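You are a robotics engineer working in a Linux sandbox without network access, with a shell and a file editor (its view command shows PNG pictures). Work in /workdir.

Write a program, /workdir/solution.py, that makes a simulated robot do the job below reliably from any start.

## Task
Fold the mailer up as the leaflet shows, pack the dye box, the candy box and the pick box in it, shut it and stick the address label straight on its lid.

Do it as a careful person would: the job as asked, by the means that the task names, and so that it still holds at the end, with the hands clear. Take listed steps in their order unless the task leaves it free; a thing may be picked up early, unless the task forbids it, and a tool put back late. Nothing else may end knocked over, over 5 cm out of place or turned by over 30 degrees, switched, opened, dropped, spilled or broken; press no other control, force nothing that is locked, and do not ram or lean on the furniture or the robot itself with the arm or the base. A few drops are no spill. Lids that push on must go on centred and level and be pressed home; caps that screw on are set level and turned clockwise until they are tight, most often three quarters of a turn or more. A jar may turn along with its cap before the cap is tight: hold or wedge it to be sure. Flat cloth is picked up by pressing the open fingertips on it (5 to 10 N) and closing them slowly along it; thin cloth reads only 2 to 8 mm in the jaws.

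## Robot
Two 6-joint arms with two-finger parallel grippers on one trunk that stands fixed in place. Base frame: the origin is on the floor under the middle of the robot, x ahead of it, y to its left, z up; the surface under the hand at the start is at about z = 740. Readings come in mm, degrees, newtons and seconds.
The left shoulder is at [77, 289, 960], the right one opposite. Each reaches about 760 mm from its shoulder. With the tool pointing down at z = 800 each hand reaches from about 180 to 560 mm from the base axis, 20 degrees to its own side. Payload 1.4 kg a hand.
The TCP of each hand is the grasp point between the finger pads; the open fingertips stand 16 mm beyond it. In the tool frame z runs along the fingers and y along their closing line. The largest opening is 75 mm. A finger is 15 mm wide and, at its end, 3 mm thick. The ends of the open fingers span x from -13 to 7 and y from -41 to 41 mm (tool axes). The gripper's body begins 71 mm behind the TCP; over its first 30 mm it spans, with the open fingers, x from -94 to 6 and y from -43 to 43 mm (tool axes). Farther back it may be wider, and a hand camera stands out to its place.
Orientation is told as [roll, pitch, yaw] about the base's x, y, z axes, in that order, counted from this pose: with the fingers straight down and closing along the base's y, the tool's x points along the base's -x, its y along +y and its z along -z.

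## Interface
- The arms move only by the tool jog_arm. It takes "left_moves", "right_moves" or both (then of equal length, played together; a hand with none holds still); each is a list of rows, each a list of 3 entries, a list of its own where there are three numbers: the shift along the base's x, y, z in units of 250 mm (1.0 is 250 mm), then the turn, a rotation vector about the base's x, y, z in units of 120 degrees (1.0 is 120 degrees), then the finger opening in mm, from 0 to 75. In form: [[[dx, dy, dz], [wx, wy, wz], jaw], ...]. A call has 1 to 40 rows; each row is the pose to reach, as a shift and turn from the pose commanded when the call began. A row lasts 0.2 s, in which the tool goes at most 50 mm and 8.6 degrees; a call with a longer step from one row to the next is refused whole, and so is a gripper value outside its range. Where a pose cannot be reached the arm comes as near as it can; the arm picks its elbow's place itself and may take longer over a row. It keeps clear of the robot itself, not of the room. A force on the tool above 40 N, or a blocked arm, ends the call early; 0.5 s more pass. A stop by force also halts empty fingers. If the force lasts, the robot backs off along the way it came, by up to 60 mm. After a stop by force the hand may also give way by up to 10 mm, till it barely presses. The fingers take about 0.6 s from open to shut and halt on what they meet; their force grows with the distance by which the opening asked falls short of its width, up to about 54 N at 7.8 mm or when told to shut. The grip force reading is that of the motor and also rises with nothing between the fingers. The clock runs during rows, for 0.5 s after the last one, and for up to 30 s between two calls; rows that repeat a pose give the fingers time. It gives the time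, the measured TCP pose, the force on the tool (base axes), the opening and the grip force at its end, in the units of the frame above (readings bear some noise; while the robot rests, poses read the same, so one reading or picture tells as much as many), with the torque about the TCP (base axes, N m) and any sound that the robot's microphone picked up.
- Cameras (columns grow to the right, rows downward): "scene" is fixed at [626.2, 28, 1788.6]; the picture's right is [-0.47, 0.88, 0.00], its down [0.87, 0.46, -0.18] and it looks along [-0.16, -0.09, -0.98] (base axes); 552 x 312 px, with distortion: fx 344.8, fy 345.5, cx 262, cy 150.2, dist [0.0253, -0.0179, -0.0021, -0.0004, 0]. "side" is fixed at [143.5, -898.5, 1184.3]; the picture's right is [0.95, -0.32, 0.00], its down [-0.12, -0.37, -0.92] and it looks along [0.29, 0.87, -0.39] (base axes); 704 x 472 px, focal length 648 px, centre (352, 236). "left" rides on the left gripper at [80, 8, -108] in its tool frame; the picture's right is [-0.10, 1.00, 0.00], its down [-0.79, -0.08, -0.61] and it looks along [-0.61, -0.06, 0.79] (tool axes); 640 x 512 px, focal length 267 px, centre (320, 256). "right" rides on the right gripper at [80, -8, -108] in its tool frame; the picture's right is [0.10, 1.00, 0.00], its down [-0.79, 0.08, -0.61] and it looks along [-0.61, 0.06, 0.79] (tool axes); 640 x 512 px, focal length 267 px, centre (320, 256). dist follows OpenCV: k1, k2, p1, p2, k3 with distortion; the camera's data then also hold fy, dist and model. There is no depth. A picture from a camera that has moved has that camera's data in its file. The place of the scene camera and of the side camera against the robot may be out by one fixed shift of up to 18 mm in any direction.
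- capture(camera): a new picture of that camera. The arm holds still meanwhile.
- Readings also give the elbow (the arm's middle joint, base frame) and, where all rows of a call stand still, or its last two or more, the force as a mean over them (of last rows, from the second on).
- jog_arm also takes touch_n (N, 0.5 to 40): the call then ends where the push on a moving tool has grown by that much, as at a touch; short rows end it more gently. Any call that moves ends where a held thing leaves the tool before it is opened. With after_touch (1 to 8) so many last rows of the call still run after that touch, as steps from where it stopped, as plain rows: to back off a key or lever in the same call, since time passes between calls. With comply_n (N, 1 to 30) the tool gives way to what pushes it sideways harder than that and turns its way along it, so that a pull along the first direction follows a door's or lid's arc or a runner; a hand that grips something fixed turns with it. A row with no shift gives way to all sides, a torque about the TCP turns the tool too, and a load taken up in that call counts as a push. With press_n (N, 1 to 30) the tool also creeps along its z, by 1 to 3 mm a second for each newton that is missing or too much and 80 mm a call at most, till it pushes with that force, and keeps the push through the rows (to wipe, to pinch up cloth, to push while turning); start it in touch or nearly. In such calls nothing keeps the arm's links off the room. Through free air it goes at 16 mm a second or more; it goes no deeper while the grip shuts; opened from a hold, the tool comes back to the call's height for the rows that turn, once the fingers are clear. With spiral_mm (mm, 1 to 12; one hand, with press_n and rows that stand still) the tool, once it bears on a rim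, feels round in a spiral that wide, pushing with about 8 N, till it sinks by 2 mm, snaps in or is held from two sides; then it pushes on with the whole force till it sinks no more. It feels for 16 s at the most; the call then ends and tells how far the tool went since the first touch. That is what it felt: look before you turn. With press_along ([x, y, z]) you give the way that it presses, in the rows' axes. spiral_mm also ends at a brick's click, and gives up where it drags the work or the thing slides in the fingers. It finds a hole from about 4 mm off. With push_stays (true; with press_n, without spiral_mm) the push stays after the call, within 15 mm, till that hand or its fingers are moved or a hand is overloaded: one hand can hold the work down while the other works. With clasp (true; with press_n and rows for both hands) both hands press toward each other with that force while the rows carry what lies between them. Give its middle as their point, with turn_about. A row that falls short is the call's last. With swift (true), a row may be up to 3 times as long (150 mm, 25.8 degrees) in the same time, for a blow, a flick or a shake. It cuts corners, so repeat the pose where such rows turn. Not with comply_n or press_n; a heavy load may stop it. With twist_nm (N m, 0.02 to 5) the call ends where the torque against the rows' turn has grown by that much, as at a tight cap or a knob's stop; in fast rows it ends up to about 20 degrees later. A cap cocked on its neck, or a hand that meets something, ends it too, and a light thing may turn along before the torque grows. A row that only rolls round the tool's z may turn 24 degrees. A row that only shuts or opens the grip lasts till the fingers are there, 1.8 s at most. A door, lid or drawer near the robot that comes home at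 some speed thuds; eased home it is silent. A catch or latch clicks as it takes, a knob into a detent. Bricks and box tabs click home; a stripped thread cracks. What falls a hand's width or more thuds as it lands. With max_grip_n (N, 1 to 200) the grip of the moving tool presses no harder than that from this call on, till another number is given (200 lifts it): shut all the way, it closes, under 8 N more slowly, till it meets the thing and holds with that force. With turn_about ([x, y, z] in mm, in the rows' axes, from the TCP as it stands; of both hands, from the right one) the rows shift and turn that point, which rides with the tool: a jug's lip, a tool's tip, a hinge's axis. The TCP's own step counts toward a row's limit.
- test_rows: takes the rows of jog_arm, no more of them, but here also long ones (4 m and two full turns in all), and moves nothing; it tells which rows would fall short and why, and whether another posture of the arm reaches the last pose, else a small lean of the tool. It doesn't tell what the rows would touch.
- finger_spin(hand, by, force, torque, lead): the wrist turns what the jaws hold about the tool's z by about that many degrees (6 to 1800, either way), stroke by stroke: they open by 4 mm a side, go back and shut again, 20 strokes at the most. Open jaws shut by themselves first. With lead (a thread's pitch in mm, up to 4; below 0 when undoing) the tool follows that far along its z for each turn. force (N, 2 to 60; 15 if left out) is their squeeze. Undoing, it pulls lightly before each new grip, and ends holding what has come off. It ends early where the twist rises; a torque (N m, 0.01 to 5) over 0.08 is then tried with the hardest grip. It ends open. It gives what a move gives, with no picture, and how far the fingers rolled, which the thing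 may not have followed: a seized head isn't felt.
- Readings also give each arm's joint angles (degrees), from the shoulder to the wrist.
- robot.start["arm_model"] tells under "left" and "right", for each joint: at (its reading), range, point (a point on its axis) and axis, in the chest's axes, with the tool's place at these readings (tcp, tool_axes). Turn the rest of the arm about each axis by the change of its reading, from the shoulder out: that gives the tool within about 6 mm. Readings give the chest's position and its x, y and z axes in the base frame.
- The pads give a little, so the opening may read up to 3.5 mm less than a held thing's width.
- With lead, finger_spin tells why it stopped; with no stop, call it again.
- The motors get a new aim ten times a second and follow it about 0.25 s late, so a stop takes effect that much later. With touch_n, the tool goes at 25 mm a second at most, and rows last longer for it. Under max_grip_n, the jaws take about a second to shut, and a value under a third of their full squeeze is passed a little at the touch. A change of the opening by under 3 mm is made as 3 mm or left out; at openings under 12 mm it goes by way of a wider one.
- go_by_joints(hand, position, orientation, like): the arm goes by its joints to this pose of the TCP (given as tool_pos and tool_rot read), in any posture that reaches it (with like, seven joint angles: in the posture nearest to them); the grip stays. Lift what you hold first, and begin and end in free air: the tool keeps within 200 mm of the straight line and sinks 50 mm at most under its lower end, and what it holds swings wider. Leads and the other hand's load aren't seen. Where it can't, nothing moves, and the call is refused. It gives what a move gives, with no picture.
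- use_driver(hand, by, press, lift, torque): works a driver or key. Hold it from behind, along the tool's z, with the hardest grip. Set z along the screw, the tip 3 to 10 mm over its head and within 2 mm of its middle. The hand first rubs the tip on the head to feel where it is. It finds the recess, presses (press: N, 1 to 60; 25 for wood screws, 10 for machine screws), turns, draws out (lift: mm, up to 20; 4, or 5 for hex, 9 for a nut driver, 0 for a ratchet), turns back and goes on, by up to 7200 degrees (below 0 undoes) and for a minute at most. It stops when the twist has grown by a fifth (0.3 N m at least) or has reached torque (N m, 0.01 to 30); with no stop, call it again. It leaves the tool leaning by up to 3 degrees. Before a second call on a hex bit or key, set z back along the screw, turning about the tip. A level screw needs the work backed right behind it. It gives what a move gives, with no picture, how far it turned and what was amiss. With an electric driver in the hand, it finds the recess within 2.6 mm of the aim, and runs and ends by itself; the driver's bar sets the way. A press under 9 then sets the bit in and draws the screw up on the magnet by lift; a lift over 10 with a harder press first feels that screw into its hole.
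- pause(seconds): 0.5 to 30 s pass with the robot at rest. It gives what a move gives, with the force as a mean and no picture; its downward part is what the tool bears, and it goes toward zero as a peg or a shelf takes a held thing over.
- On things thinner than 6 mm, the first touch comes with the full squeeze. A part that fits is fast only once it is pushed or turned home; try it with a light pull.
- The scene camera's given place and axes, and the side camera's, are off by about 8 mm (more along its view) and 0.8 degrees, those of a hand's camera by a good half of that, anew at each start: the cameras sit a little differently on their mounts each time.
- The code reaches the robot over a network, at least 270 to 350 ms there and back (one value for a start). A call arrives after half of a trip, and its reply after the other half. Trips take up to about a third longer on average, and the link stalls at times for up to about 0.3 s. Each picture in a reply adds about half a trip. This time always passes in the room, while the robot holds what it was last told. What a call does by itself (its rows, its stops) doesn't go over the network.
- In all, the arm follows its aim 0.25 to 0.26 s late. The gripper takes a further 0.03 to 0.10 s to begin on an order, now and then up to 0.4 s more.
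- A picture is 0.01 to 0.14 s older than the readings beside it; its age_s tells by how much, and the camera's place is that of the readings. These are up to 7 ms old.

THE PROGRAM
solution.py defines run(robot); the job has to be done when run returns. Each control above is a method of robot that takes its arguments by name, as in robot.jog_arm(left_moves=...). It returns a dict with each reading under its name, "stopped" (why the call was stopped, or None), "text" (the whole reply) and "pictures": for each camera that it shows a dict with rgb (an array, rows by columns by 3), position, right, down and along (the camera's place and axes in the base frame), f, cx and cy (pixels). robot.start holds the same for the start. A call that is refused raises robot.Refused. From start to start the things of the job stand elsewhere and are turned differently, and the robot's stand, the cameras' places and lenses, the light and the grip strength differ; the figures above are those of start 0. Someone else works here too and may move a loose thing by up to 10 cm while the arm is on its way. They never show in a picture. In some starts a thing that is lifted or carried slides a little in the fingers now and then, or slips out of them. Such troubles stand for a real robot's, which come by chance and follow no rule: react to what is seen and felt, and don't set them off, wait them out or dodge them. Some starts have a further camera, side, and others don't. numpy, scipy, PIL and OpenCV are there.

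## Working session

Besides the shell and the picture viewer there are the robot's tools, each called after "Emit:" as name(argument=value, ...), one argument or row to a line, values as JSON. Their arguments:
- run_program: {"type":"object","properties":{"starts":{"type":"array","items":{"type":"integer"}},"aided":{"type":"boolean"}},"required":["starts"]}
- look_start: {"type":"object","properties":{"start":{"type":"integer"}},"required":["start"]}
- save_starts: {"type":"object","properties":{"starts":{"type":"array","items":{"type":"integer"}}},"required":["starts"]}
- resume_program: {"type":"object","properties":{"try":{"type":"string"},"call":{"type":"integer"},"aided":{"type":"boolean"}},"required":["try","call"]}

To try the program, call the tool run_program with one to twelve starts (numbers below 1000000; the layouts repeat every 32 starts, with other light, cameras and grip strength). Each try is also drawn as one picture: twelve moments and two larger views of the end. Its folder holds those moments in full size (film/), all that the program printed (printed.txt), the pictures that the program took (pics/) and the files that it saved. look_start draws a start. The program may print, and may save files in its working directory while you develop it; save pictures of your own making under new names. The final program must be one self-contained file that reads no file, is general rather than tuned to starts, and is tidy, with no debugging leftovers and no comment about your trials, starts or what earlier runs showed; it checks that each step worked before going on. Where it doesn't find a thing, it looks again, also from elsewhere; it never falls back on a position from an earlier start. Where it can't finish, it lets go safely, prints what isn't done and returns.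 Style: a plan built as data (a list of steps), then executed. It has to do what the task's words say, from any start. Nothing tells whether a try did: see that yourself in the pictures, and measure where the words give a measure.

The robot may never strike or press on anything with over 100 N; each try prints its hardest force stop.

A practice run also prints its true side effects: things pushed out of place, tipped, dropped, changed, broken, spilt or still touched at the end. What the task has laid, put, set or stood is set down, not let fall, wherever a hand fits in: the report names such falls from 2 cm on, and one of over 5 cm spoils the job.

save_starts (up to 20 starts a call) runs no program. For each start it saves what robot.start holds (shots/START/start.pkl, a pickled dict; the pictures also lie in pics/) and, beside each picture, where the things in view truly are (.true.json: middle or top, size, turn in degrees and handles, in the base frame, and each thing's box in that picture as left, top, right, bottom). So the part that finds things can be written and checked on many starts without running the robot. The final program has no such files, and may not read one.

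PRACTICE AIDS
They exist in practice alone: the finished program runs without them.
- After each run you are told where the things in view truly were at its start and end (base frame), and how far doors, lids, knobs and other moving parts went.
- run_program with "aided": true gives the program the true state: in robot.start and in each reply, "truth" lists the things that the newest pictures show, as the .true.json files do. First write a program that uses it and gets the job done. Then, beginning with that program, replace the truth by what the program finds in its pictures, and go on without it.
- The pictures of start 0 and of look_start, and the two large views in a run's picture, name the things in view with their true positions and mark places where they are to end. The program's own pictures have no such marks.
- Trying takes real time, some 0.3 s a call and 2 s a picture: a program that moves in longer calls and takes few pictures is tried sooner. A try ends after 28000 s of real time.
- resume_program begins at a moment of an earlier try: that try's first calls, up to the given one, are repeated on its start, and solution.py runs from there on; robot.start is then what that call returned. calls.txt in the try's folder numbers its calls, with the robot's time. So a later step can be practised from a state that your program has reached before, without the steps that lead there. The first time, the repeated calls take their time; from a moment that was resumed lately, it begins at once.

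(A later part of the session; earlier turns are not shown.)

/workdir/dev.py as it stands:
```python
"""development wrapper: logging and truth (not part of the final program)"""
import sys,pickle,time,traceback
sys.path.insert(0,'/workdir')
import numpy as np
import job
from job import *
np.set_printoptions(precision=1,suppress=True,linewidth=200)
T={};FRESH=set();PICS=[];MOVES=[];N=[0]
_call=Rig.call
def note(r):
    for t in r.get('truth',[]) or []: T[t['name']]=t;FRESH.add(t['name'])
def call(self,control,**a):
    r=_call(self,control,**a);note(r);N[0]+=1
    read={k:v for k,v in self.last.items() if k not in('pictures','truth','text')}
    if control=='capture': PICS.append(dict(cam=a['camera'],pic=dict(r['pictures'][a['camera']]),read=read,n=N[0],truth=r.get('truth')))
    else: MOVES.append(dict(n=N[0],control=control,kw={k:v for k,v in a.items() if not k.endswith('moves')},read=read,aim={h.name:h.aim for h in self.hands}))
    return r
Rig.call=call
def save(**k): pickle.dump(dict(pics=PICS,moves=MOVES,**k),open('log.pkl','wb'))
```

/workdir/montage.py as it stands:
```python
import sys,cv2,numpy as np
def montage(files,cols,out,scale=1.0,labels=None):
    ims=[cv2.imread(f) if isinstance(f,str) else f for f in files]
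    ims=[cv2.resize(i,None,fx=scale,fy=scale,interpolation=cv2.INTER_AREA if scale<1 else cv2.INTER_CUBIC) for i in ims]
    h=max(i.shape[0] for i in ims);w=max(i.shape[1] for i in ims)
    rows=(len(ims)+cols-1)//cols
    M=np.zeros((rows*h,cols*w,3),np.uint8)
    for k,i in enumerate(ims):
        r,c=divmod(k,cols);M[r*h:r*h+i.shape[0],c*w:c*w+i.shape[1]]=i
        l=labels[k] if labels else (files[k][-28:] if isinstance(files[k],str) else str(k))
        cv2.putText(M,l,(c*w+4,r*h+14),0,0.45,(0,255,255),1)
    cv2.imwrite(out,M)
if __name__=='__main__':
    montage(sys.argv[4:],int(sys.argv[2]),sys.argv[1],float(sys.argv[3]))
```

View /workdir/v/a.png

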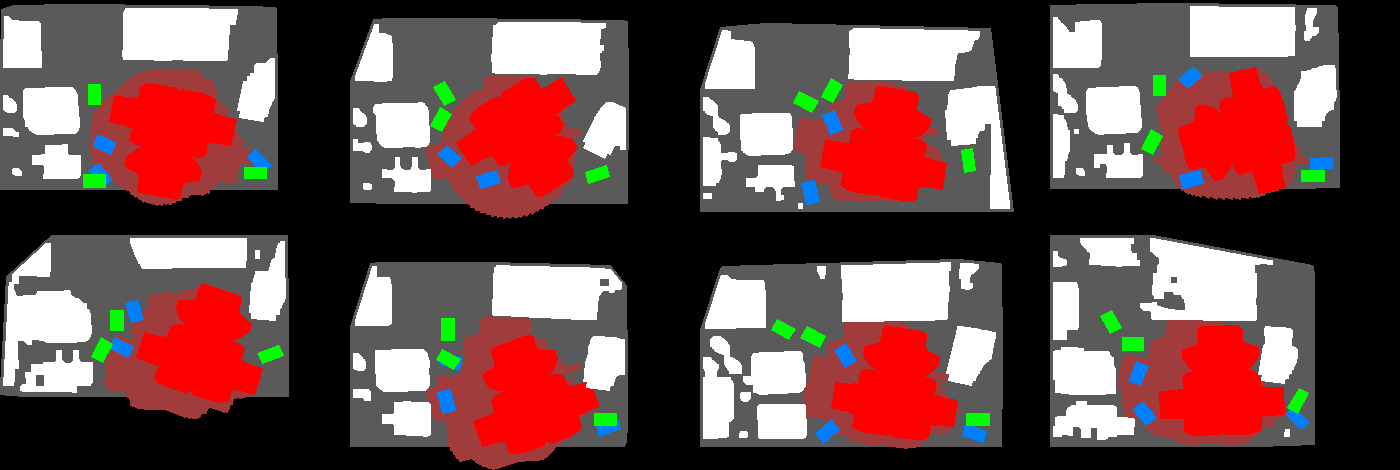

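```bash
cd /workdir; ls; wc -l src/*.py dev.py off.py; cat build.py; cat src/a_geometry.py src/b_arm.py
```

```text
__pycache__
build.py
calfit.py
chk.py
cl.py
comp.py
dev.py
geo.py
job.py
kin.py
lib.py
montage.py
ms.py
off.py
old
ops.py
ops2.py
ops3.py
ops4.py
ops5.py
ops6.py
ops7.py
ops8.py
ops9.py
pics
probe_an.py
rect.py
rig.py
runs
shots
solution.py
src
start0
survey.py
t.py
t2.py
t3.py
t4.py
tops.py
truths.py
v
vis.py
  112 src/a_geometry.py
  311 src/b_arm.py
  122 src/c_mailer.py
  254 src/d_view.py
  102 src/d_view2.py
  101 src/e_rig.py
   80 src/f_survey.py
  106 src/g_place.py
  131 src/h_fold.py
  296 src/i_fold.py
  182 src/j_pack.py
  131 src/k_shut.py
   10 src/l_label.py
   36 src/z_plan.py
   19 dev.py
   32 off.py
 2025 total
import glob
open('/workdir/job.py','w').write(''.join(open(f).read() for f in sorted(glob.glob('/workdir/src/*.py'))))
"""Folds the mailer, packs the three boxes in it, shuts it and sticks the address label on its lid.

Lengths are in mm, angles in degrees and forces in N. Hand poses are written for the right hand in a
frame on the table (u to the right, v away from the robot, z up) and are mirrored for the left hand.
"""
import copy
import itertools
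import math
import re
from contextlib import contextmanager
from dataclasses import dataclass, replace

import cv2
import numpy as np
from scipy import ndimage
from scipy.optimize import least_squares
from scipy.spatial.transform import Rotation

TABLE = 740.0
UPRIGHT = np.eye(3)


class Trouble(Exception):
    """A step did not go as it should."""


# ---------------------------------------------------------------- geometry

def vec(*values):
    return np.array(values, float)


def rotation(vector):
    return cv2.Rodrigues(np.radians(np.asarray(vector, float)))[0]


def rotation_vector(matrix):
    return Rotation.from_matrix(matrix).as_rotvec(degrees=True)


def rx(angle):
    return rotation((angle, 0, 0))


def ry(angle):
    return rotation((0, angle, 0))


def rz(angle):
    return rotation((0, 0, angle))


def polar(angle):
    return vec(math.cos(math.radians(angle)), math.sin(math.radians(angle)))


def wrap(angle, period=360):
    return (angle + period / 2) % period - period / 2


def corners(*spans):
    return np.array(list(itertools.product(*spans)), float)


def rectangle(length, width, height=0, shift=0):
    return vec((1, 1, 0), (-1, 1, 0), (-1, -1, 0), (1, -1, 0)) * vec(length, width, 0) / 2 + vec(0, shift, height)


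@dataclass
class Frame:
    """A place on the table. At a yaw of -90 its v axis points straight away from the robot."""
    x: float
    y: float
    yaw: float = -90.0

    @property
    def origin(self):
        return vec(self.x, self.y, TABLE)

    @property
    def axes(self):
        return rz(self.yaw)

    def to_base(self, points):
        return np.asarray(points, float) @ self.axes.T + self.origin

    def to_local(self, points):
        return (np.asarray(points, float) - self.origin) @ self.axes

    def place(self):
        return Frame(self.x, self.y, self.yaw)

    def put(self, other):
        self.x, self.y, self.yaw = other.x, other.y, other.yaw

    def distance(self, other):
        return math.hypot(self.x - other.x, self.y - other.y)


def climb(score, start, steps, rounds=3):
    """Pattern search for the highest score near start."""
    best, steps = np.array(start, float), np.array(steps, float)
    top = score(best)
    for _ in range(rounds):
        for _ in range(12):
            trials = [best + sign * step for step in np.diag(steps) for sign in (1, -1)]
            scores = [score(trial) for trial in trials]
            if max(scores) <= top:
                break
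            best, top = trials[int(np.argmax(scores))], max(scores)
        steps /= 2
    return best, top


# ---------------------------------------------------------------- arms

TIP = 16.0                                              # fingertips beyond the TCP
DOWN = (0, 0, -1)
LEVEL = np.diag([-1.0, 1.0, -1.0])                      # tool axes at roll, pitch, yaw = 0
PLAIN = vec((0, -1, 0), (-1, 0, 0), (0, 0, -1))         # the same in a frame at a yaw of -90
JOINT_RANGE = vec((-148, 173), (-88, 118), (22, 175), (-88, 88), (2, 178), (-118, 118))
STIFFNESS = vec(320, 320, 320, 36, 15, 12)              # N m per radian
SAG = vec(0, 1.5, 0.8, 3.1, 8.0, 1.7)                   # bend beyond the readings, per metre of the hand's lever
FINGER = ((16, -5.5, 2), (-6, -29, 5.5), (-28, -56, 14), (-44, -94, 23), (-55, -94, 24.5))  # z, least x, thickness


def forward(side, angles):
    """TCP, tool axes, joint points and joint axes of the left (side 1) or right (side -1) arm."""
    y = 300 * side
    points = vec((60, y, 960), (80, y, 960), (80, y, 1224), (20, y, 1469), (20, y, 1543), (20, y, 1543))
    axes = vec((0, 0, -side), (0, 1, 0), (0, 1, 0), (0, 1, 0), (-side, 0, 0), (0, 1, 0))
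    turn, shift = UPRIGHT, np.zeros(3)
    for i, angle in enumerate(angles):
        step = rotation(axes[i] * angle)
        placed = turn @ points[i] + shift
        axes[i], turn = turn @ axes[i], turn @ step
        shift, points[i] = placed - turn @ points[i], placed
    return turn @ vec(64, 133.7 * side, 1543) + shift, turn @ vec((1, 0, 0), (0, 0, -side), (0, side, 0)), points, axes


def inverse(side, position, axes):
    """Joint angles for a tool pose, or None beyond the arm's length."""
    wx, wy, wz = (position - 166.3 * axes[:, 2] - 44 * axes[:, 0] - (60, 300 * side, 960)).tolist()
    (xx, yx, zx), (xy, yy, zy), (xz, yz, zz) = axes.tolist()
    swing = math.atan2(wy, wx)
    cos, sin = math.cos(swing), math.sin(swing)
    pitch = math.atan2(zx * cos + zy * sin, zz) % math.tau
    out, up = math.hypot(wx, wy) - 20 - 74 * math.sin(pitch), wz - 74 * math.cos(pitch)
    upper, fore = 264, math.hypot(60, 245)
    bend = (out ** 2 + up ** 2 - upper ** 2 - fore ** 2) / (2 * upper * fore)
    if abs(bend) > 1:
        return None
    bend = math.acos(bend)
    shoulder = math.atan2(out, up) - math.atan2(fore * math.sin(bend), upper + fore * math.cos(bend))
    elbow = bend + math.atan2(60, 245)
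    tilt = math.acos(max(-1, min(1, side * (zx * sin - zy * cos))))
    a, b, c = cos * math.cos(pitch), sin * math.cos(pitch), -math.sin(pitch)
    roll = side * math.atan2(a * yx + b * yy + c * yz, a * xx + b * xy + c * xz)
    return np.degrees((-side * swing, shoulder, elbow, pitch - shoulder - elbow, tilt, roll))


def leeway(side, position, axes):
    """How far the joints stay within their ranges."""
    angles = inverse(side, position, axes)
    if angles is None:
        return -60.0
    return min((angles - JOINT_RANGE[:, 0]).min(), (JOINT_RANGE[:, 1] - angles).min())


def within_reach(side, position, axes):
    """The pose itself, or the nearest one pitched about the fingertips that the arm reaches."""
    if leeway(side, position, axes) > 0.5:
        return position, axes
    tip = position + TIP * axes[:, 2]
    across = vec(300 * side - tip[1], tip[0] - 60, 0)
    for angle, sign in itertools.product(range(1, 50), (1, -1)):
        pitched = rotation(across / np.linalg.norm(across) * angle * sign) @ axes
        if leeway(side, tip - TIP * pitched[:, 2], pitched) > 0.5:
            return tip - TIP * pitched[:, 2], pitched
    raise Trouble("a pose is out of reach")


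def levers(side, angles, point=None):
    """Joint torques in N m per newton at a point, or else at the hand's centre of mass."""
    position, axes, points, joint_axes = forward(side, angles)
    point = position - axes @ (30, 0, 85) if point is None else point
    return np.cross(joint_axes, (point - points) / 1000)


class Calibration:
    """How an arm truly stands: shift and turn of its base, joint offsets, shift and turn of its camera."""
    USUAL = vec(1.8, 0, -1, 0, -1, 0, 0, 0.2, 0.1, 0.1, 0, 0, 0, 0, 0, 0, 0, 0)
    SPREAD = vec(9, 2.5, 1, 0.35, 0.5, 0.4, 0.5, 0.5, 0.4, 1.9, 1.6, 2.8, 4, 3.5, 6, 0.4, 0.4, 0.4)

    def __init__(self, side, values=USUAL):
        self.side, self.values, self.offsets, self.mount = side, values, values[6:12], values[12:]
        shoulder = vec(60, 300 * side, 960)
        self.turn = rotation(values[3:6])
        self.shift = values[:3] + shoulder - self.turn @ shoulder

    def bend(self, angles):
        return self.offsets + SAG * (levers(self.side, angles) @ DOWN)

    def true_pose(self, angles):
        """TCP, tool axes and joint points at these joint readings."""
        position, axes, points, _ = forward(self.side, angles + self.bend(angles))
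        return self.turn @ position + self.shift, self.turn @ axes, points @ self.turn.T + self.shift

    def readings(self, position, axes):
        """The joint readings at which the tool truly has this pose, or a near one."""
        angles = inverse(self.side, *within_reach(self.side, self.turn.T @ (position - self.shift), self.turn.T @ axes))
        return angles - self.bend(angles)

    def camera_pose(self, view):
        """Where the hand's camera truly was for a picture."""
        (read, read_axes), (position, axes, _) = forward(self.side, view.angles)[:2], self.true_pose(view.angles)
        position = position + axes @ (read_axes.T @ (view.given.position - read) + self.mount[:3])
        return position, axes @ rotation(self.mount[3:]) @ read_axes.T @ view.given.axes

    def fingertip_pixels(self, view):
        """Where the open fingertips show in a picture."""
        position, axes = forward(self.side, view.angles)[:2]
        camera = view.given.moved(np.r_[axes @ self.mount[:3], axes @ self.mount[3:]])
        return camera.project(corners((6,), (-39.2, 39.2), (15.5,)) @ axes.T + position)


def gripper_parts(jaw):
    """The gripper as convex sets of points in tool axes: finger pieces, body, motor and camera."""
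    parts = [np.vstack([corners((x, 6.5), (sign * jaw / 2, sign * (jaw / 2 + thick)), (z,)) for z, x, thick in pair])
             for pair in zip(FINGER, FINGER[1:]) for sign in (1, -1)]
    motor = vec(*[(*(30 * polar(angle) - (44, 0)), z) for angle in range(0, 360, 45) for z in (-81, -205)])
    return parts + [corners((-94, 7), (-43, 43), (-53, -81)), motor, corners((-15, 108), (-20, 20), (-106, -140))]


@dataclass
class Spot:
    """A pose of the hand, given by where a fingertip is."""
    tip: tuple
    turn: np.ndarray = None     # from fingers down, closing along u
    jaw: float = 0
    push: tuple = (0, 0, 0)     # force that the tip is to exert
    finger: int = 0             # which tip: 0 midway; unturned, 1 is the outer and -1 the inner one
    grip: float = None          # opening to ask for, where the card is to keep the fingers at jaw

    def __post_init__(self):
        self.tip = np.array(self.tip, float)
        self.turn = UPRIGHT if self.turn is None else self.turn

    def shifted(self, u=0, v=0, z=0):
        return replace(self, tip=self.tip + (u, v, z))

    def backed(self, distance):
        """The same pose, drawn back along the fingers."""
        return replace(self, tip=self.tip + distance * self.turn[:, 2])

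    def centred(self):
        """The same pose, given by the point between the fingertips."""
        return replace(self, tip=self.tip - self.turn[:, 0] * self.finger * self.jaw / 2, finger=0)

    def raised(self):
        """Higher by as much as a leaning fingertip's corner hangs below its middle."""
        return self.shifted(z=6 * abs(self.turn[2, 1]))

    def pressing(self, force):
        return replace(self, push=(0, 0, -force))

    def opened(self, jaw):
        return replace(self, jaw=jaw, grip=None)


class Hand:
    """One arm. It keeps track of its commanded pose and allows for the give of its joints."""

    def __init__(self, rig, name, frame):
        self.rig, self.name, self.frame = rig, name, frame
        self.side = 1 if name == "left" else -1
        self.mirror = np.diag([-self.side, 1.0, 1.0])
        self.calibration, self.wood = Calibration(self.side), None
        self.aim, self.jaw = self.reading(), min(75.0, self.opening)

    @property
    def other(self):
        return self.rig.right if self.side == 1 else self.rig.left

    @property
    def opening(self):
        return self.rig.last[self.name + "_opening"]

    @contextmanager
    def working_in(self, frame):
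        usual, self.frame = self.frame, frame
        try:
            yield
        finally:
            self.frame = usual

    def reading(self):
        turn = Rotation.from_euler("xyz", self.rig.last[self.name + "_tool_rot"], degrees=True).as_matrix()
        return vec(*self.rig.last[self.name + "_tool_pos"]), turn @ LEVEL

    def angles(self):
        return inverse(self.side, *self.reading())

    def true_pose(self):
        return self.calibration.true_pose(self.angles())

    def spot(self, finger=0):
        """Where the hand is now, in its frame."""
        position, axes = self.true_pose()[:2]
        turn = self.mirror @ self.frame.axes.T @ axes @ np.diag([1, -self.side, 1]) @ PLAIN.T
        tip = self.mirror @ self.frame.to_local(position) + turn @ vec(finger * self.opening / 2, 0, -TIP)
        return Spot(tip, turn, self.opening, finger=finger, grip=self.jaw)

    def pose(self, spot, frame=None):
        """TCP and tool axes for a spot."""
        frame = frame or self.frame
        centre = spot.tip - spot.turn @ vec(spot.finger * spot.jaw / 2, 0, -TIP)
        axes = frame.axes @ self.mirror @ spot.turn @ PLAIN @ np.diag([1, -self.side, 1])
        return frame.to_base(self.mirror @ centre), axes

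    def leeway(self, spots, frame=None):
        return min(leeway(self.side, *self.pose(spot, frame)) for spot in spots)

    def command(self, spot):
        """The pose and opening to command so that the hand comes to the spot and pushes as it says."""
        angles = self.calibration.readings(*self.pose(spot))
        position, axes = forward(self.side, angles)[:2]
        tip = position + axes @ (0, self.side * spot.finger * spot.jaw / 2, TIP)
        torque = levers(self.side, angles, tip) @ self.frame.axes @ self.mirror @ spot.push
        position, axes = forward(self.side, angles + np.degrees(torque / STIFFNESS))[:2]
        return position, axes, spot.jaw if spot.grip is None else spot.grip

    def push(self):
        """The force that the fingertips exert, from how far the joints trail their command."""
        position, axes = self.reading()
        angles, aimed = self.angles(), inverse(self.side, *within_reach(self.side, *self.aim))
        weight = 1 / vec(1, 1, 1, 0.15, 0.1, 0.1)
        lever = levers(self.side, angles, position + TIP * axes[:, 2]) * weight[:, None]
        force = np.linalg.lstsq(lever, np.radians(aimed - angles) * STIFFNESS * weight, rcond=None)[0]
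        return self.mirror @ self.frame.axes.T @ force

    def go(self, *spots, **options):
        return self.follow([self.command(spot) for spot in spots], **options)

    def grip(self, jaw, rest=3, **options):
        return self.follow([(*self.aim, jaw)], rest=rest, **options)

    def nudge(self, shift, **options):
        return self.follow([(self.aim[0] + shift, self.aim[1], self.jaw)], **options)

    def follow(self, goals, speed=200, spin=40, rest=0, **options):
        """Moves through commanded poses, then stands still for so many rows. Returns what was heard."""
        rows, (position, axes) = [], self.aim
        for goal, goal_axes, jaw in goals:
            turn = rotation_vector(goal_axes @ axes.T)
            count = math.ceil(5 * max(np.linalg.norm(goal - position) / speed, np.linalg.norm(turn) / spin, 1e-6))
            for share in np.arange(1, count + 1) / count:
                between = position + share * (goal - position), rotation(share * turn) @ axes
                rows.append((*within_reach(self.side, *between), jaw))
            position, axes = goal, goal_axes
        rows += rows[-1:] * rest
        heard = ""
        while rows:
            done = self.send(rows[:40], options)
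            rows, heard = rows[done:], heard + str(self.rig.last.get("heard") or "")
        return heard

    def send(self, rows, options):
        """One jog call. Returns how many of the rows are done."""
        start, start_axes = self.aim
        moves = [[((position - start) / 250).tolist(), (rotation_vector(axes @ start_axes.T) / 120).tolist(), float(jaw)]
                 for position, axes, jaw in rows]
        reply = self.rig.call("jog_arm", **{self.name + "_moves": moves}, **options)
        stopped = str(reply["stopped"] or "")
        row = re.search(r"row (\d+)", stopped)
        done = min(max(int(row.group(1)), 1), len(rows)) if row else len(rows)
        position, axes, self.jaw = rows[done - 1]
        if "press_n" in options:
            height = self.reading()[0][2] - max(0, reply[self.name + "_contact_force"][2]) / 2
            position = vec(*position[:2], height)
        self.aim = self.reading() if "now the measured" in stopped else (position, axes)
        if stopped and "left the tool" not in stopped:
            self.aim = self.reading()
            raise Trouble(f"the {self.name} hand was stopped: {stopped}")
        return done

    def settle(self, spot):
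        """Lowers the fingertips till they press as the spot says. Returns how much higher than the spot that is."""
        height = 3.0
        for _ in range(4):
            self.go(spot.shifted(z=height), speed=30, rest=1)
            excess = spot.push[2] - self.push()[2] - 3
            if abs(excess) < 3:
                break
            height += np.clip(excess / 4, -3, 3)
        return height

    def pinch(self, spot, **options):
        """Shuts the fingers on card."""
        self.go(spot, rest=4, max_grip_n=200, **options)
        if self.opening < 1:
            raise Trouble(f"the {self.name} hand missed the card")

    def swing(self, spots, force, **options):
        """Moves on from the first spot through the others while it presses the work down on the table."""
        goals = [self.command(spot) for spot in spots]
        sunk = vec(0, 0, self.aim[0][2] - goals[0][0][2])
        return self.follow([(position + sunk, axes, jaw) for position, axes, jaw in goals[1:]], speed=60, spin=25,
                           press_n=force, press_along=DOWN, **options)

    def leave(self, jaw=24, distance=90):
        """Lets go and draws back along the fingers."""
        self.grip(jaw)
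        self.nudge(-distance * self.aim[1][:, 2], speed=150, rest=1)
        self.anchor()

    def anchor(self):
        """Makes the commanded pose certain again after pressing. The hand has to be in free air."""
        position, axes = self.reading()
        angles = Rotation.from_matrix(axes @ LEVEL).as_euler("xyz", degrees=True)
        self.rig.call("go_by_joints", hand=self.name, position=position.tolist(), orientation=angles.tolist(),
                      like=self.rig.last[self.name + "_joint angles"])
        self.aim = position, axes
```

```bash
cd /workdir; cat src/c_mailer.py src/d_view.py
```

```text
# ---------------------------------------------------------------- the mailer

HALF = 1.4      # half the card's thickness; the hinges lie this high


def mirrored(outline):
    return [(-u, v) for u, v in outline[::-1]]


def both_halves(outline):
    return outline + mirrored(outline)


class Panel:
    """A piece of the blank, as it lies flat: its hinge, its outline and points along that outline."""

    def __init__(self, parent, hinge, axis, outline):
        self.parent, self.hinge, self.axis = parent, vec(*hinge, HALF), vec(*axis, 0)
        self.outline = vec(*[(u, v, HALF) for u, v in outline])
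        points, tangents = [], []
        for start, end in zip(self.outline, np.roll(self.outline, -1, axis=0)):
            length = np.linalg.norm(end - start)
            count = max(1, int(length / 5))
            points += [start + (end - start) * (i + 0.5) / count for i in range(count)]
            tangents += [(end - start) / length] * count
        self.points, self.tangents = np.array(points), np.array(tangents)

    def contains(self, points):
        (u0, v0, _), (u1, v1, _) = self.outline.T, np.roll(self.outline, -1, axis=0).T
        u, v = points[:, :1], points[:, 1:2]
        return (((v0 > v) != (v1 > v)) & (u < u0 + (u1 - u0) * (v - v0) / (v1 - v0 + 1e-9))).sum(axis=1) % 2 == 1


def cut_blank():
    ear = [(100, 61.5), (149.5, 61.5), (153.5, 65.5), (153.5, 110.5), (129, 124), (100, 126.5)]
    wing = [(92.5, 131.5), (104.6, 133.6), (114.7, 138.6), (124.8, 146.1), (134.9, 156.2), (152.8, 180.8),
            (152.8, 214.5), (92.5, 236.3)]
    panels = {
        "base": Panel(None, (0, 0), (1, 0), both_halves([(103.3, -59), (103.3, 59)])),
        "front wall": Panel("base", (0, -59), (-1, 0),
                            both_halves([(3, -118.6), (7.3, -121.2), (10.3, -128.5), (100, -128.5), (100, -59)])),
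        "back wall": Panel("base", (0, 59), (1, 0), both_halves([(100, 59), (100, 129.2)])),
        "lid": Panel("back wall", (0, 129.2), (1, 0), both_halves([(92.5, 129.2), (92.5, 243.6)])),
        "tuck flap": Panel("lid", (0, 243.6), (1, 0),
                           both_halves([(88.7, 243.6), (88.7, 287), (86, 296), (79, 303.5), (70, 306.6)])),
    }
    for side, sign in (("right", 1), ("left", -1)):
        for name, parent, hinge, outline in (
                ("outer wall", "base", 103.3, [(103.3, -59.2), (173.3, -59.2), (173.3, 59.2), (103.3, 59.2)]),
                ("wall top", side + " outer wall", 173.3, [(173.3, -56), (180.1, -55.7), (180.1, 55.7), (173.3, 56)]),
                ("inner wall", side + " wall top", 180.1, [(180.1, -55.7), (247.3, -53), (247.3, 53), (180.1, 55.7)]),
                ("back ear", "back wall", 100, ear),
                ("front ear", "front wall", 100, [(u, -v) for u, v in ear[::-1]]),
                ("lid wing", "lid", 92.5, wing)):
            outline = outline if sign > 0 else mirrored(outline)
            panels[f"{side} {name}"] = Panel(parent, (sign * hinge, 0), (0, -sign), outline)
    return panels


PANELS = cut_blank()


class Mailer(Frame):
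    """The mailer: the place of its base's middle and the angle of each crease (0 flat, 90 folded)."""

    def __init__(self, x=0.0, y=0.0, yaw=-90.0):
        super().__init__(x, y, yaw)
        self.angles = dict.fromkeys(PANELS, 0.0)

    def changed(self, place=None, **angles):
        other = Mailer(*(place if place is not None else (self.x, self.y, self.yaw)))
        other.angles = {**self.angles, **angles}
        return other

    def poses(self):
        """Turn and shift of each panel, from the flat blank to the base frame."""
        poses = {"base": (self.axes, self.origin)}
        for name, panel in PANELS.items():
            if panel.parent:
                turn, shift = poses[panel.parent]
                folded = turn @ rotation(panel.axis * self.angles[name])
                poses[name] = folded, shift + (turn - folded) @ panel.hinge
        return poses

    def polygons(self):
        return [PANELS[name].outline @ turn.T + shift for name, (turn, shift) in self.poses().items()]

    def first_hit(self, eye, points):
        """Where the rays from the eye first meet card: 1 is at the points, infinite is nowhere."""
        first = np.full(len(points), np.inf)
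        for name, (turn, shift) in self.poses().items():
            start, rays = (eye - shift) @ turn, (points - eye) @ turn
            share = (HALF - start[2]) / (rays[:, 2] + 1e-9)
            hit = (share > 0) & (share < first) & PANELS[name].contains(start + share[:, None] * rays)
            first[hit] = share[hit]
        return first

    def rim(self, eye, names):
        """Points on the panels' outlines, on the face that the eye sees, and the way out across the line of sight.

        Returns each point's panel, its place on the flat blank, its place in the room and that way.
        """
        poses, parts = self.poses(), []
        for name in names:
            panel, (turn, shift) = PANELS[name], poses[name]
            face = np.sign((eye - shift) @ turn[:, 2] - HALF)
            flat = panel.points + (0, 0, HALF * face)
            placed = flat @ turn.T + shift
            out = np.cross(panel.tangents @ turn.T, eye - placed) * face
            parts.append((np.full(len(flat), name), flat, placed, out / np.linalg.norm(out, axis=1, keepdims=True)))
        return [np.concatenate(column) for column in zip(*parts)]


def with_children(names):
    """The panels that move with these creases."""
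    found = []
    for name, panel in PANELS.items():
        if name in names or panel.parent in found:
            found.append(name)
    return found


# ---------------------------------------------------------------- pictures

def sample(image, pixels, fill=0.0):
    grid = np.asarray(pixels, np.float32).reshape(len(pixels), -1, 2)
    if not grid.size:
        return np.zeros(pixels.shape[:-1])
    return cv2.remap(image, grid, None, cv2.INTER_LINEAR, borderValue=fill).reshape(pixels.shape[:-1])


class View:
    """A picture, the pose of its camera and what its pixels look like."""

    def __init__(self, picture):
        self.position = vec(*picture["position"])
        self.axes = vec(picture["right"], picture["down"], picture["along"]).T
        self.focal, self.centre = vec(picture["f"], picture.get("fy", picture["f"])), vec(picture["cx"], picture["cy"])
        self.rgb = picture["rgb"]
        if "dist" in picture:
            lens = vec((self.focal[0], 0, self.centre[0]), (0, self.focal[1], self.centre[1]), (0, 0, 1))
            self.rgb = cv2.undistort(self.rgb, lens, vec(*picture["dist"]))
        red, green, blue = cv2.split(cv2.GaussianBlur(self.rgb.astype(np.float32), (0, 0), 0.7) + 3)
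        self.light, self.red, self.blue = green, np.log(red / green), np.log(blue / green)
        self.redness, self.shade = red - 1.7 * green, np.log(green + 8)
        self.card = ((self.red > 0.53) & (self.blue > -0.6) & (red > 28)).astype(np.float32)
        self.open = np.ones_like(self.card)

    def moved(self, change):
        """The same picture with its camera shifted (first three values) and turned (last three)."""
        other = copy.copy(self)
        other.position, other.axes = self.position + change[:3], rotation(change[3:]) @ self.axes
        return other

    def project(self, points):
        local = (points - self.position) @ self.axes
        return local[..., :2] / np.maximum(local[..., 2:], 1) * self.focal + self.centre

    def outline(self, polygon):
        """A polygon in the picture, cut off close before the lens."""
        depth = (polygon - self.position) @ self.axes[:, 2] - 20
        if depth.min() > 0:
            return self.project(polygon)
        kept = []
        for a, b, da, db in zip(polygon, np.roll(polygon, -1, axis=0), depth, np.roll(depth, -1)):
            if da > 0:
                kept.append(a)
            if da * db < 0:
                kept.append(a + (b - a) * da / (da - db))
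        return self.project(np.reshape(kept, (-1, 3)))

    def mask(self, polygons):
        mask = np.zeros(self.card.shape, np.uint8)
        for polygon in polygons:
            pixels = self.outline(polygon)
            if len(pixels):
                cv2.fillPoly(mask, [(pixels * 8).astype(np.int32)], 1, shift=3)
        return mask

    def cover(self, polygons, worth):
        """The sum of the worth of the pixels that the polygons cover."""
        mask = self.mask(polygons)
        return cv2.mean(worth, mask)[0] * cv2.countNonZero(mask)

    def hide(self, solids, margin):
        """Leaves out the pixels that these convex solids hide."""
        mask = np.zeros(self.card.shape, np.uint8)
        for solid in solids:
            points = ((solid[:, None] + solid[None]) / 2).reshape(-1, 3)
            points = points[(points - self.position) @ self.axes[:, 2] > 20]
            if len(points) > 2:
                cv2.fillConvexPoly(mask, cv2.convexHull(self.project(points).astype(np.int32)), 1)
        self.open[cv2.dilate(mask, np.ones((2 * margin + 1,) * 2, np.uint8)) > 0] = 0

    def card_worth(self):
        return (2 * self.card - 1) * self.open

    def find_rim(self, mailer, names, reach):
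        """Matches the outline of the panels against the background with the card's edge in the picture.

        Returns each match's panel, its place on the flat blank, the pixel found and the normal there.
        """
        panels, flat, placed, out = mailer.rim(self.position, names)
        free = np.isinf(mailer.first_hit(self.position, np.vstack([placed + out * 1.5, placed + out * 5])))
        keep = free.reshape(2, -1).all(axis=0) & ((placed - self.position) @ self.axes[:, 2] > 40)
        panels, flat, pixels = panels[keep], flat[keep], self.project(placed[keep])
        normals = self.project(placed[keep] + out[keep]) - pixels
        normals /= np.linalg.norm(normals, axis=1, keepdims=True)
        steps = np.arange(-reach - 3, reach + 3.1, 0.5)
        line = pixels[:, None] + normals[:, None] * steps[:, None]
        redness, card, seen = sample(self.redness, line), sample(self.card, line), sample(self.open, line)
        fall = redness[:, :-2] - redness[:, 2:]
        before, here, after = fall[:, 4:-6], fall[:, 5:-5], fall[:, 6:-4]
        edge = (here >= before) & (here > after) & (here > 6) & (card[:, :-12] > 0.9) & (card[:, 12:] < 0.1)
        edge &= (seen[:, :-12] > 0.9) & (seen[:, 12:] > 0.9)
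        offsets = steps[6:-6] + (before - after) / np.minimum(before + after - 2 * here, -1e-6) / 4
        nearest = np.where(edge, np.abs(offsets), np.inf).argmin(axis=1)
        rows = np.flatnonzero(edge.any(axis=1))
        found = pixels[rows] + normals[rows] * offsets[rows, nearest[rows], None]
        self.sought = int(sample(self.open, pixels).sum())
        return panels[rows], flat[rows], found, normals[rows]


def fit(views, mailer, spread, place_spread=None, creases=(), names=tuple(PANELS), reaches=(8, 4, 2.5)):
    """Fits the cameras, the mailer's place and some of its creases to the card's edges in the pictures.

    spread and place_spread tell how far the cameras and the place may be off. Returns the views,
    the mailer, the information matrix and how many edge points fit.
    """
    sigma = np.concatenate([np.tile(spread, len(views)), place_spread or (1e-3,) * 3, [4.0] * len(creases)])
    change, first = np.zeros(len(sigma)), 6 * len(views)

    def state(change):
        angles = {name: mailer.angles[name] + step for name, step in zip(creases, change[first + 3:])}
        model = mailer.changed(vec(mailer.x, mailer.y, mailer.yaw) + change[first:first + 3], **angles)
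        return [view.moved(change[6 * i:6 * i + 6]) for i, view in enumerate(views)], model

    def misfit(change):
        moved, model = state(change)
        poses, errors = model.poses(), []
        for view, (groups, flat, found, normals) in zip(moved, matches):
            placed = np.zeros_like(flat)
            for name, rows in groups.items():
                placed[rows] = flat[rows] @ poses[name][0].T + poses[name][1]
            errors.append(((view.project(placed) - found) * normals).sum(axis=1))
        return np.concatenate(errors)

    for reach in reaches:
        moved, model = state(change)
        matches = [view.find_rim(model, names, reach) for view in moved]
        matches = [({name: panels == name for name in set(panels)}, *rest) for panels, *rest in matches]
        errors, scale = misfit(change), max(0.7, reach / 4)
        slopes = np.array([(misfit(change + step) - errors) / 0.01 for step in np.eye(len(change)) * 0.01]).T
        for _ in range(4):
            weights = 0.25 / (scale ** 2 + errors ** 2)
            information = slopes.T @ (slopes * weights[:, None])
            change -= np.linalg.solve(information + np.diag(sigma ** -2), slopes.T @ (weights * errors) + change / sigma ** 2)
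            errors = misfit(change)
    return *state(change), information, (int((np.abs(errors) < 1.5).sum()), sum(view.sought for view in moved))


def edge_support(view, mailer, names):
    """How well the picture bears out the outlines of these panels, also where card lies behind them."""
    _, _, placed, out = mailer.rim(view.position, names)
    seen = (mailer.first_hit(view.position, placed + out * 1.5) > 0.98) & ((placed - view.position) @ view.axes[:, 2] > 40)
    pixels = view.project(placed[seen])
    normals = view.project(placed[seen] + out[seen]) - pixels
    size = np.linalg.norm(normals, axis=1, keepdims=True)
    normals /= size
    across = sample(view.shade, pixels[:, None] + normals[:, None] * vec(-3, -1, 1, 3)[:, None])
    along = sample(view.shade, pixels[:, None] + normals[:, None, ::-1] * vec((2, -2), (-2, 2)))
    step = np.abs(across[:, 2] - across[:, 1]) + np.abs(across[:, 3] - across[:, 0]) / 3 - np.abs(along[:, 0] - along[:, 1]) / 3
    step = np.maximum(step, 0) ** 2
    return float(((step / (step + 0.05) - 0.35) * sample(view.open, pixels) * size[:, 0] * 5).sum())


def scan_crease(views, mailer, name, low, high):
    """The angle of one crease that the pictures bear out best, with a slight lean to the one expected."""
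    names, worths = with_children([name]), [view.card_worth() for view in views]

    def score(angle):
        model = mailer.changed(**{name: angle})
        polygons = model.polygons()
        support = sum(edge_support(view, model, names) + view.cover(polygons, worth) / 25 for view, worth in zip(views, worths))
        return support - 0.1 * abs(angle - mailer.angles[name])

    best = max(np.arange(low, high + 1, 2.5), key=score)
    return max(best + np.arange(-1.5, 1.6, 0.75), key=score)


def locate(views, mailer, spans, far=False):
    """Finds the mailer's place, and the creases in spans, near where they are expected.

    Returns the mailer as seen and the share of its expected outline that the pictures show.
    """
    worths = [view.card_worth() for view in views]

    def cover(place):
        polygons = mailer.changed(place).polygons()
        return sum(view.cover(polygons, worth) for view, worth in zip(views, worths))

    place = vec(mailer.x, mailer.y, mailer.yaw)
    if far:
        place = max(place + corners(range(-120, 121, 30), range(-120, 121, 30), range(-45, 46, 15)), key=cover)
    model = mailer.changed(climb(cover, place, (8, 8, 4))[0])
    spread, still = (1, 1, 1, 0.15, 0.15, 0.15), [name for name in PANELS if name not in with_children(spans)]
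    moved, model, _, _ = fit(views, model, spread, (10, 10, 4), names=still)
    for name, span in spans.items():
        model.angles[name] = scan_crease(moved, model, name, *span)
    _, model, _, (found, sought) = fit(views, model, spread, (5, 5, 2), tuple(spans), reaches=(4, 2.5))
    return model, found / max(sought, 40)


class Chart:
    """A grid of cells on the table, in base axes, to lay pictures down on."""

    def __init__(self, x=(60, 1000), y=(-750, 650), cell=4.0):
        self.corner, self.cell = vec(x[0], y[0]), cell
        self.x, self.y = np.meshgrid(np.arange(*x, cell), np.arange(*y, cell))

    def lay(self, view, image, height=0):
        return sample(image, view.project(np.dstack([self.x, self.y, np.full_like(self.x, TABLE + height)])))

    def index(self, points):
        return (np.asarray(points)[..., :2] - self.corner) / self.cell

    def draw(self, polygons):
        mask = np.zeros(self.x.shape, np.uint8)
        for polygon in polygons:
            cv2.fillPoly(mask, [(self.index(polygon) * 8).astype(np.int32)], 1, shift=3)
        return mask

    def merge(self, views, evidence, height=0):
        """The mean of some evidence over the pictures, with steep views counting most."""
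        total, weights = 0, 1e-3
        for view in views:
            slant = np.hypot(self.x - view.position[0], self.y - view.position[1]) / (view.position[2] - TABLE - height)
            weight = self.lay(view, view.open * np.where(view.rgb[..., 0] > 250, 0.1, 1).astype(np.float32), height)
            weight /= (1 + slant ** 2) ** 2
            total, weights = total + weight * self.lay(view, evidence(view).astype(np.float32), height), weights + weight
        return (total / weights).astype(np.float32)

    def match(self, layers, yaws):
        """The best place for a pattern and its score. A layer is (evidence, weight, polygons, polygons to leave out)."""
        radius = self.cell * (2 + max(np.hypot(*polygon.T[:2]).max() for layer in layers for polygon in layer[2]) // self.cell)
        stencil, pad = Chart((-radius, radius + 1), (-radius, radius + 1), self.cell), int(radius / self.cell)
        best = (None, -np.inf)
        for yaw in yaws:
            turn, scores = rz(yaw).T, 0
            for evidence, weight, polygons, holes in layers:
                shape = stencil.draw([each @ turn for each in polygons]) > stencil.draw([each @ turn for each in holes])
                scores += cv2.matchTemplate(np.pad(evidence, pad), (shape / shape.sum() * weight).astype(np.float32), cv2.TM_CCORR)
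            _, score, _, cell = cv2.minMaxLoc(scores)
            if score > best[1]:
                best = Frame(*(self.corner + vec(*cell) * self.cell), yaw), score
        return best


def find_blank(views):
    """The flat blank, wherever it lies, and how well it fits (1 at best)."""
    chart, polygons = Chart(cell=8.0), [panel.outline for panel in PANELS.values()]
    card = chart.merge(views, lambda view: view.card)
    border = [polygon + (*(30 * polar(angle)), 0) for polygon in polygons for angle in range(0, 360, 90)]
    place, score = chart.match([(card, 1, polygons, []), (card, -0.6, border, polygons)], range(-180, 180, 5))
    return Mailer(place.x, place.y, place.yaw), score


def align(view, blank):
    """Fits a camera that may be several degrees off to the flat blank. Returns its change and that one's information."""
    worth, polygons = view.card_worth(), blank.polygons()
    rough = climb(lambda turn: view.moved(vec(0, 0, 0, *turn)).cover(polygons, worth), (0, 0, 0), (2, 2, 2), 2)[0]
    (fitted,), _, information, (count, _) = fit([view.moved(vec(0, 0, 0, *rough))], blank, (15, 15, 15, 5, 5, 5),
                                           reaches=(18, 10, 6, 4, 2.5, 2))
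    return fitted, information[:6, :6], count
```

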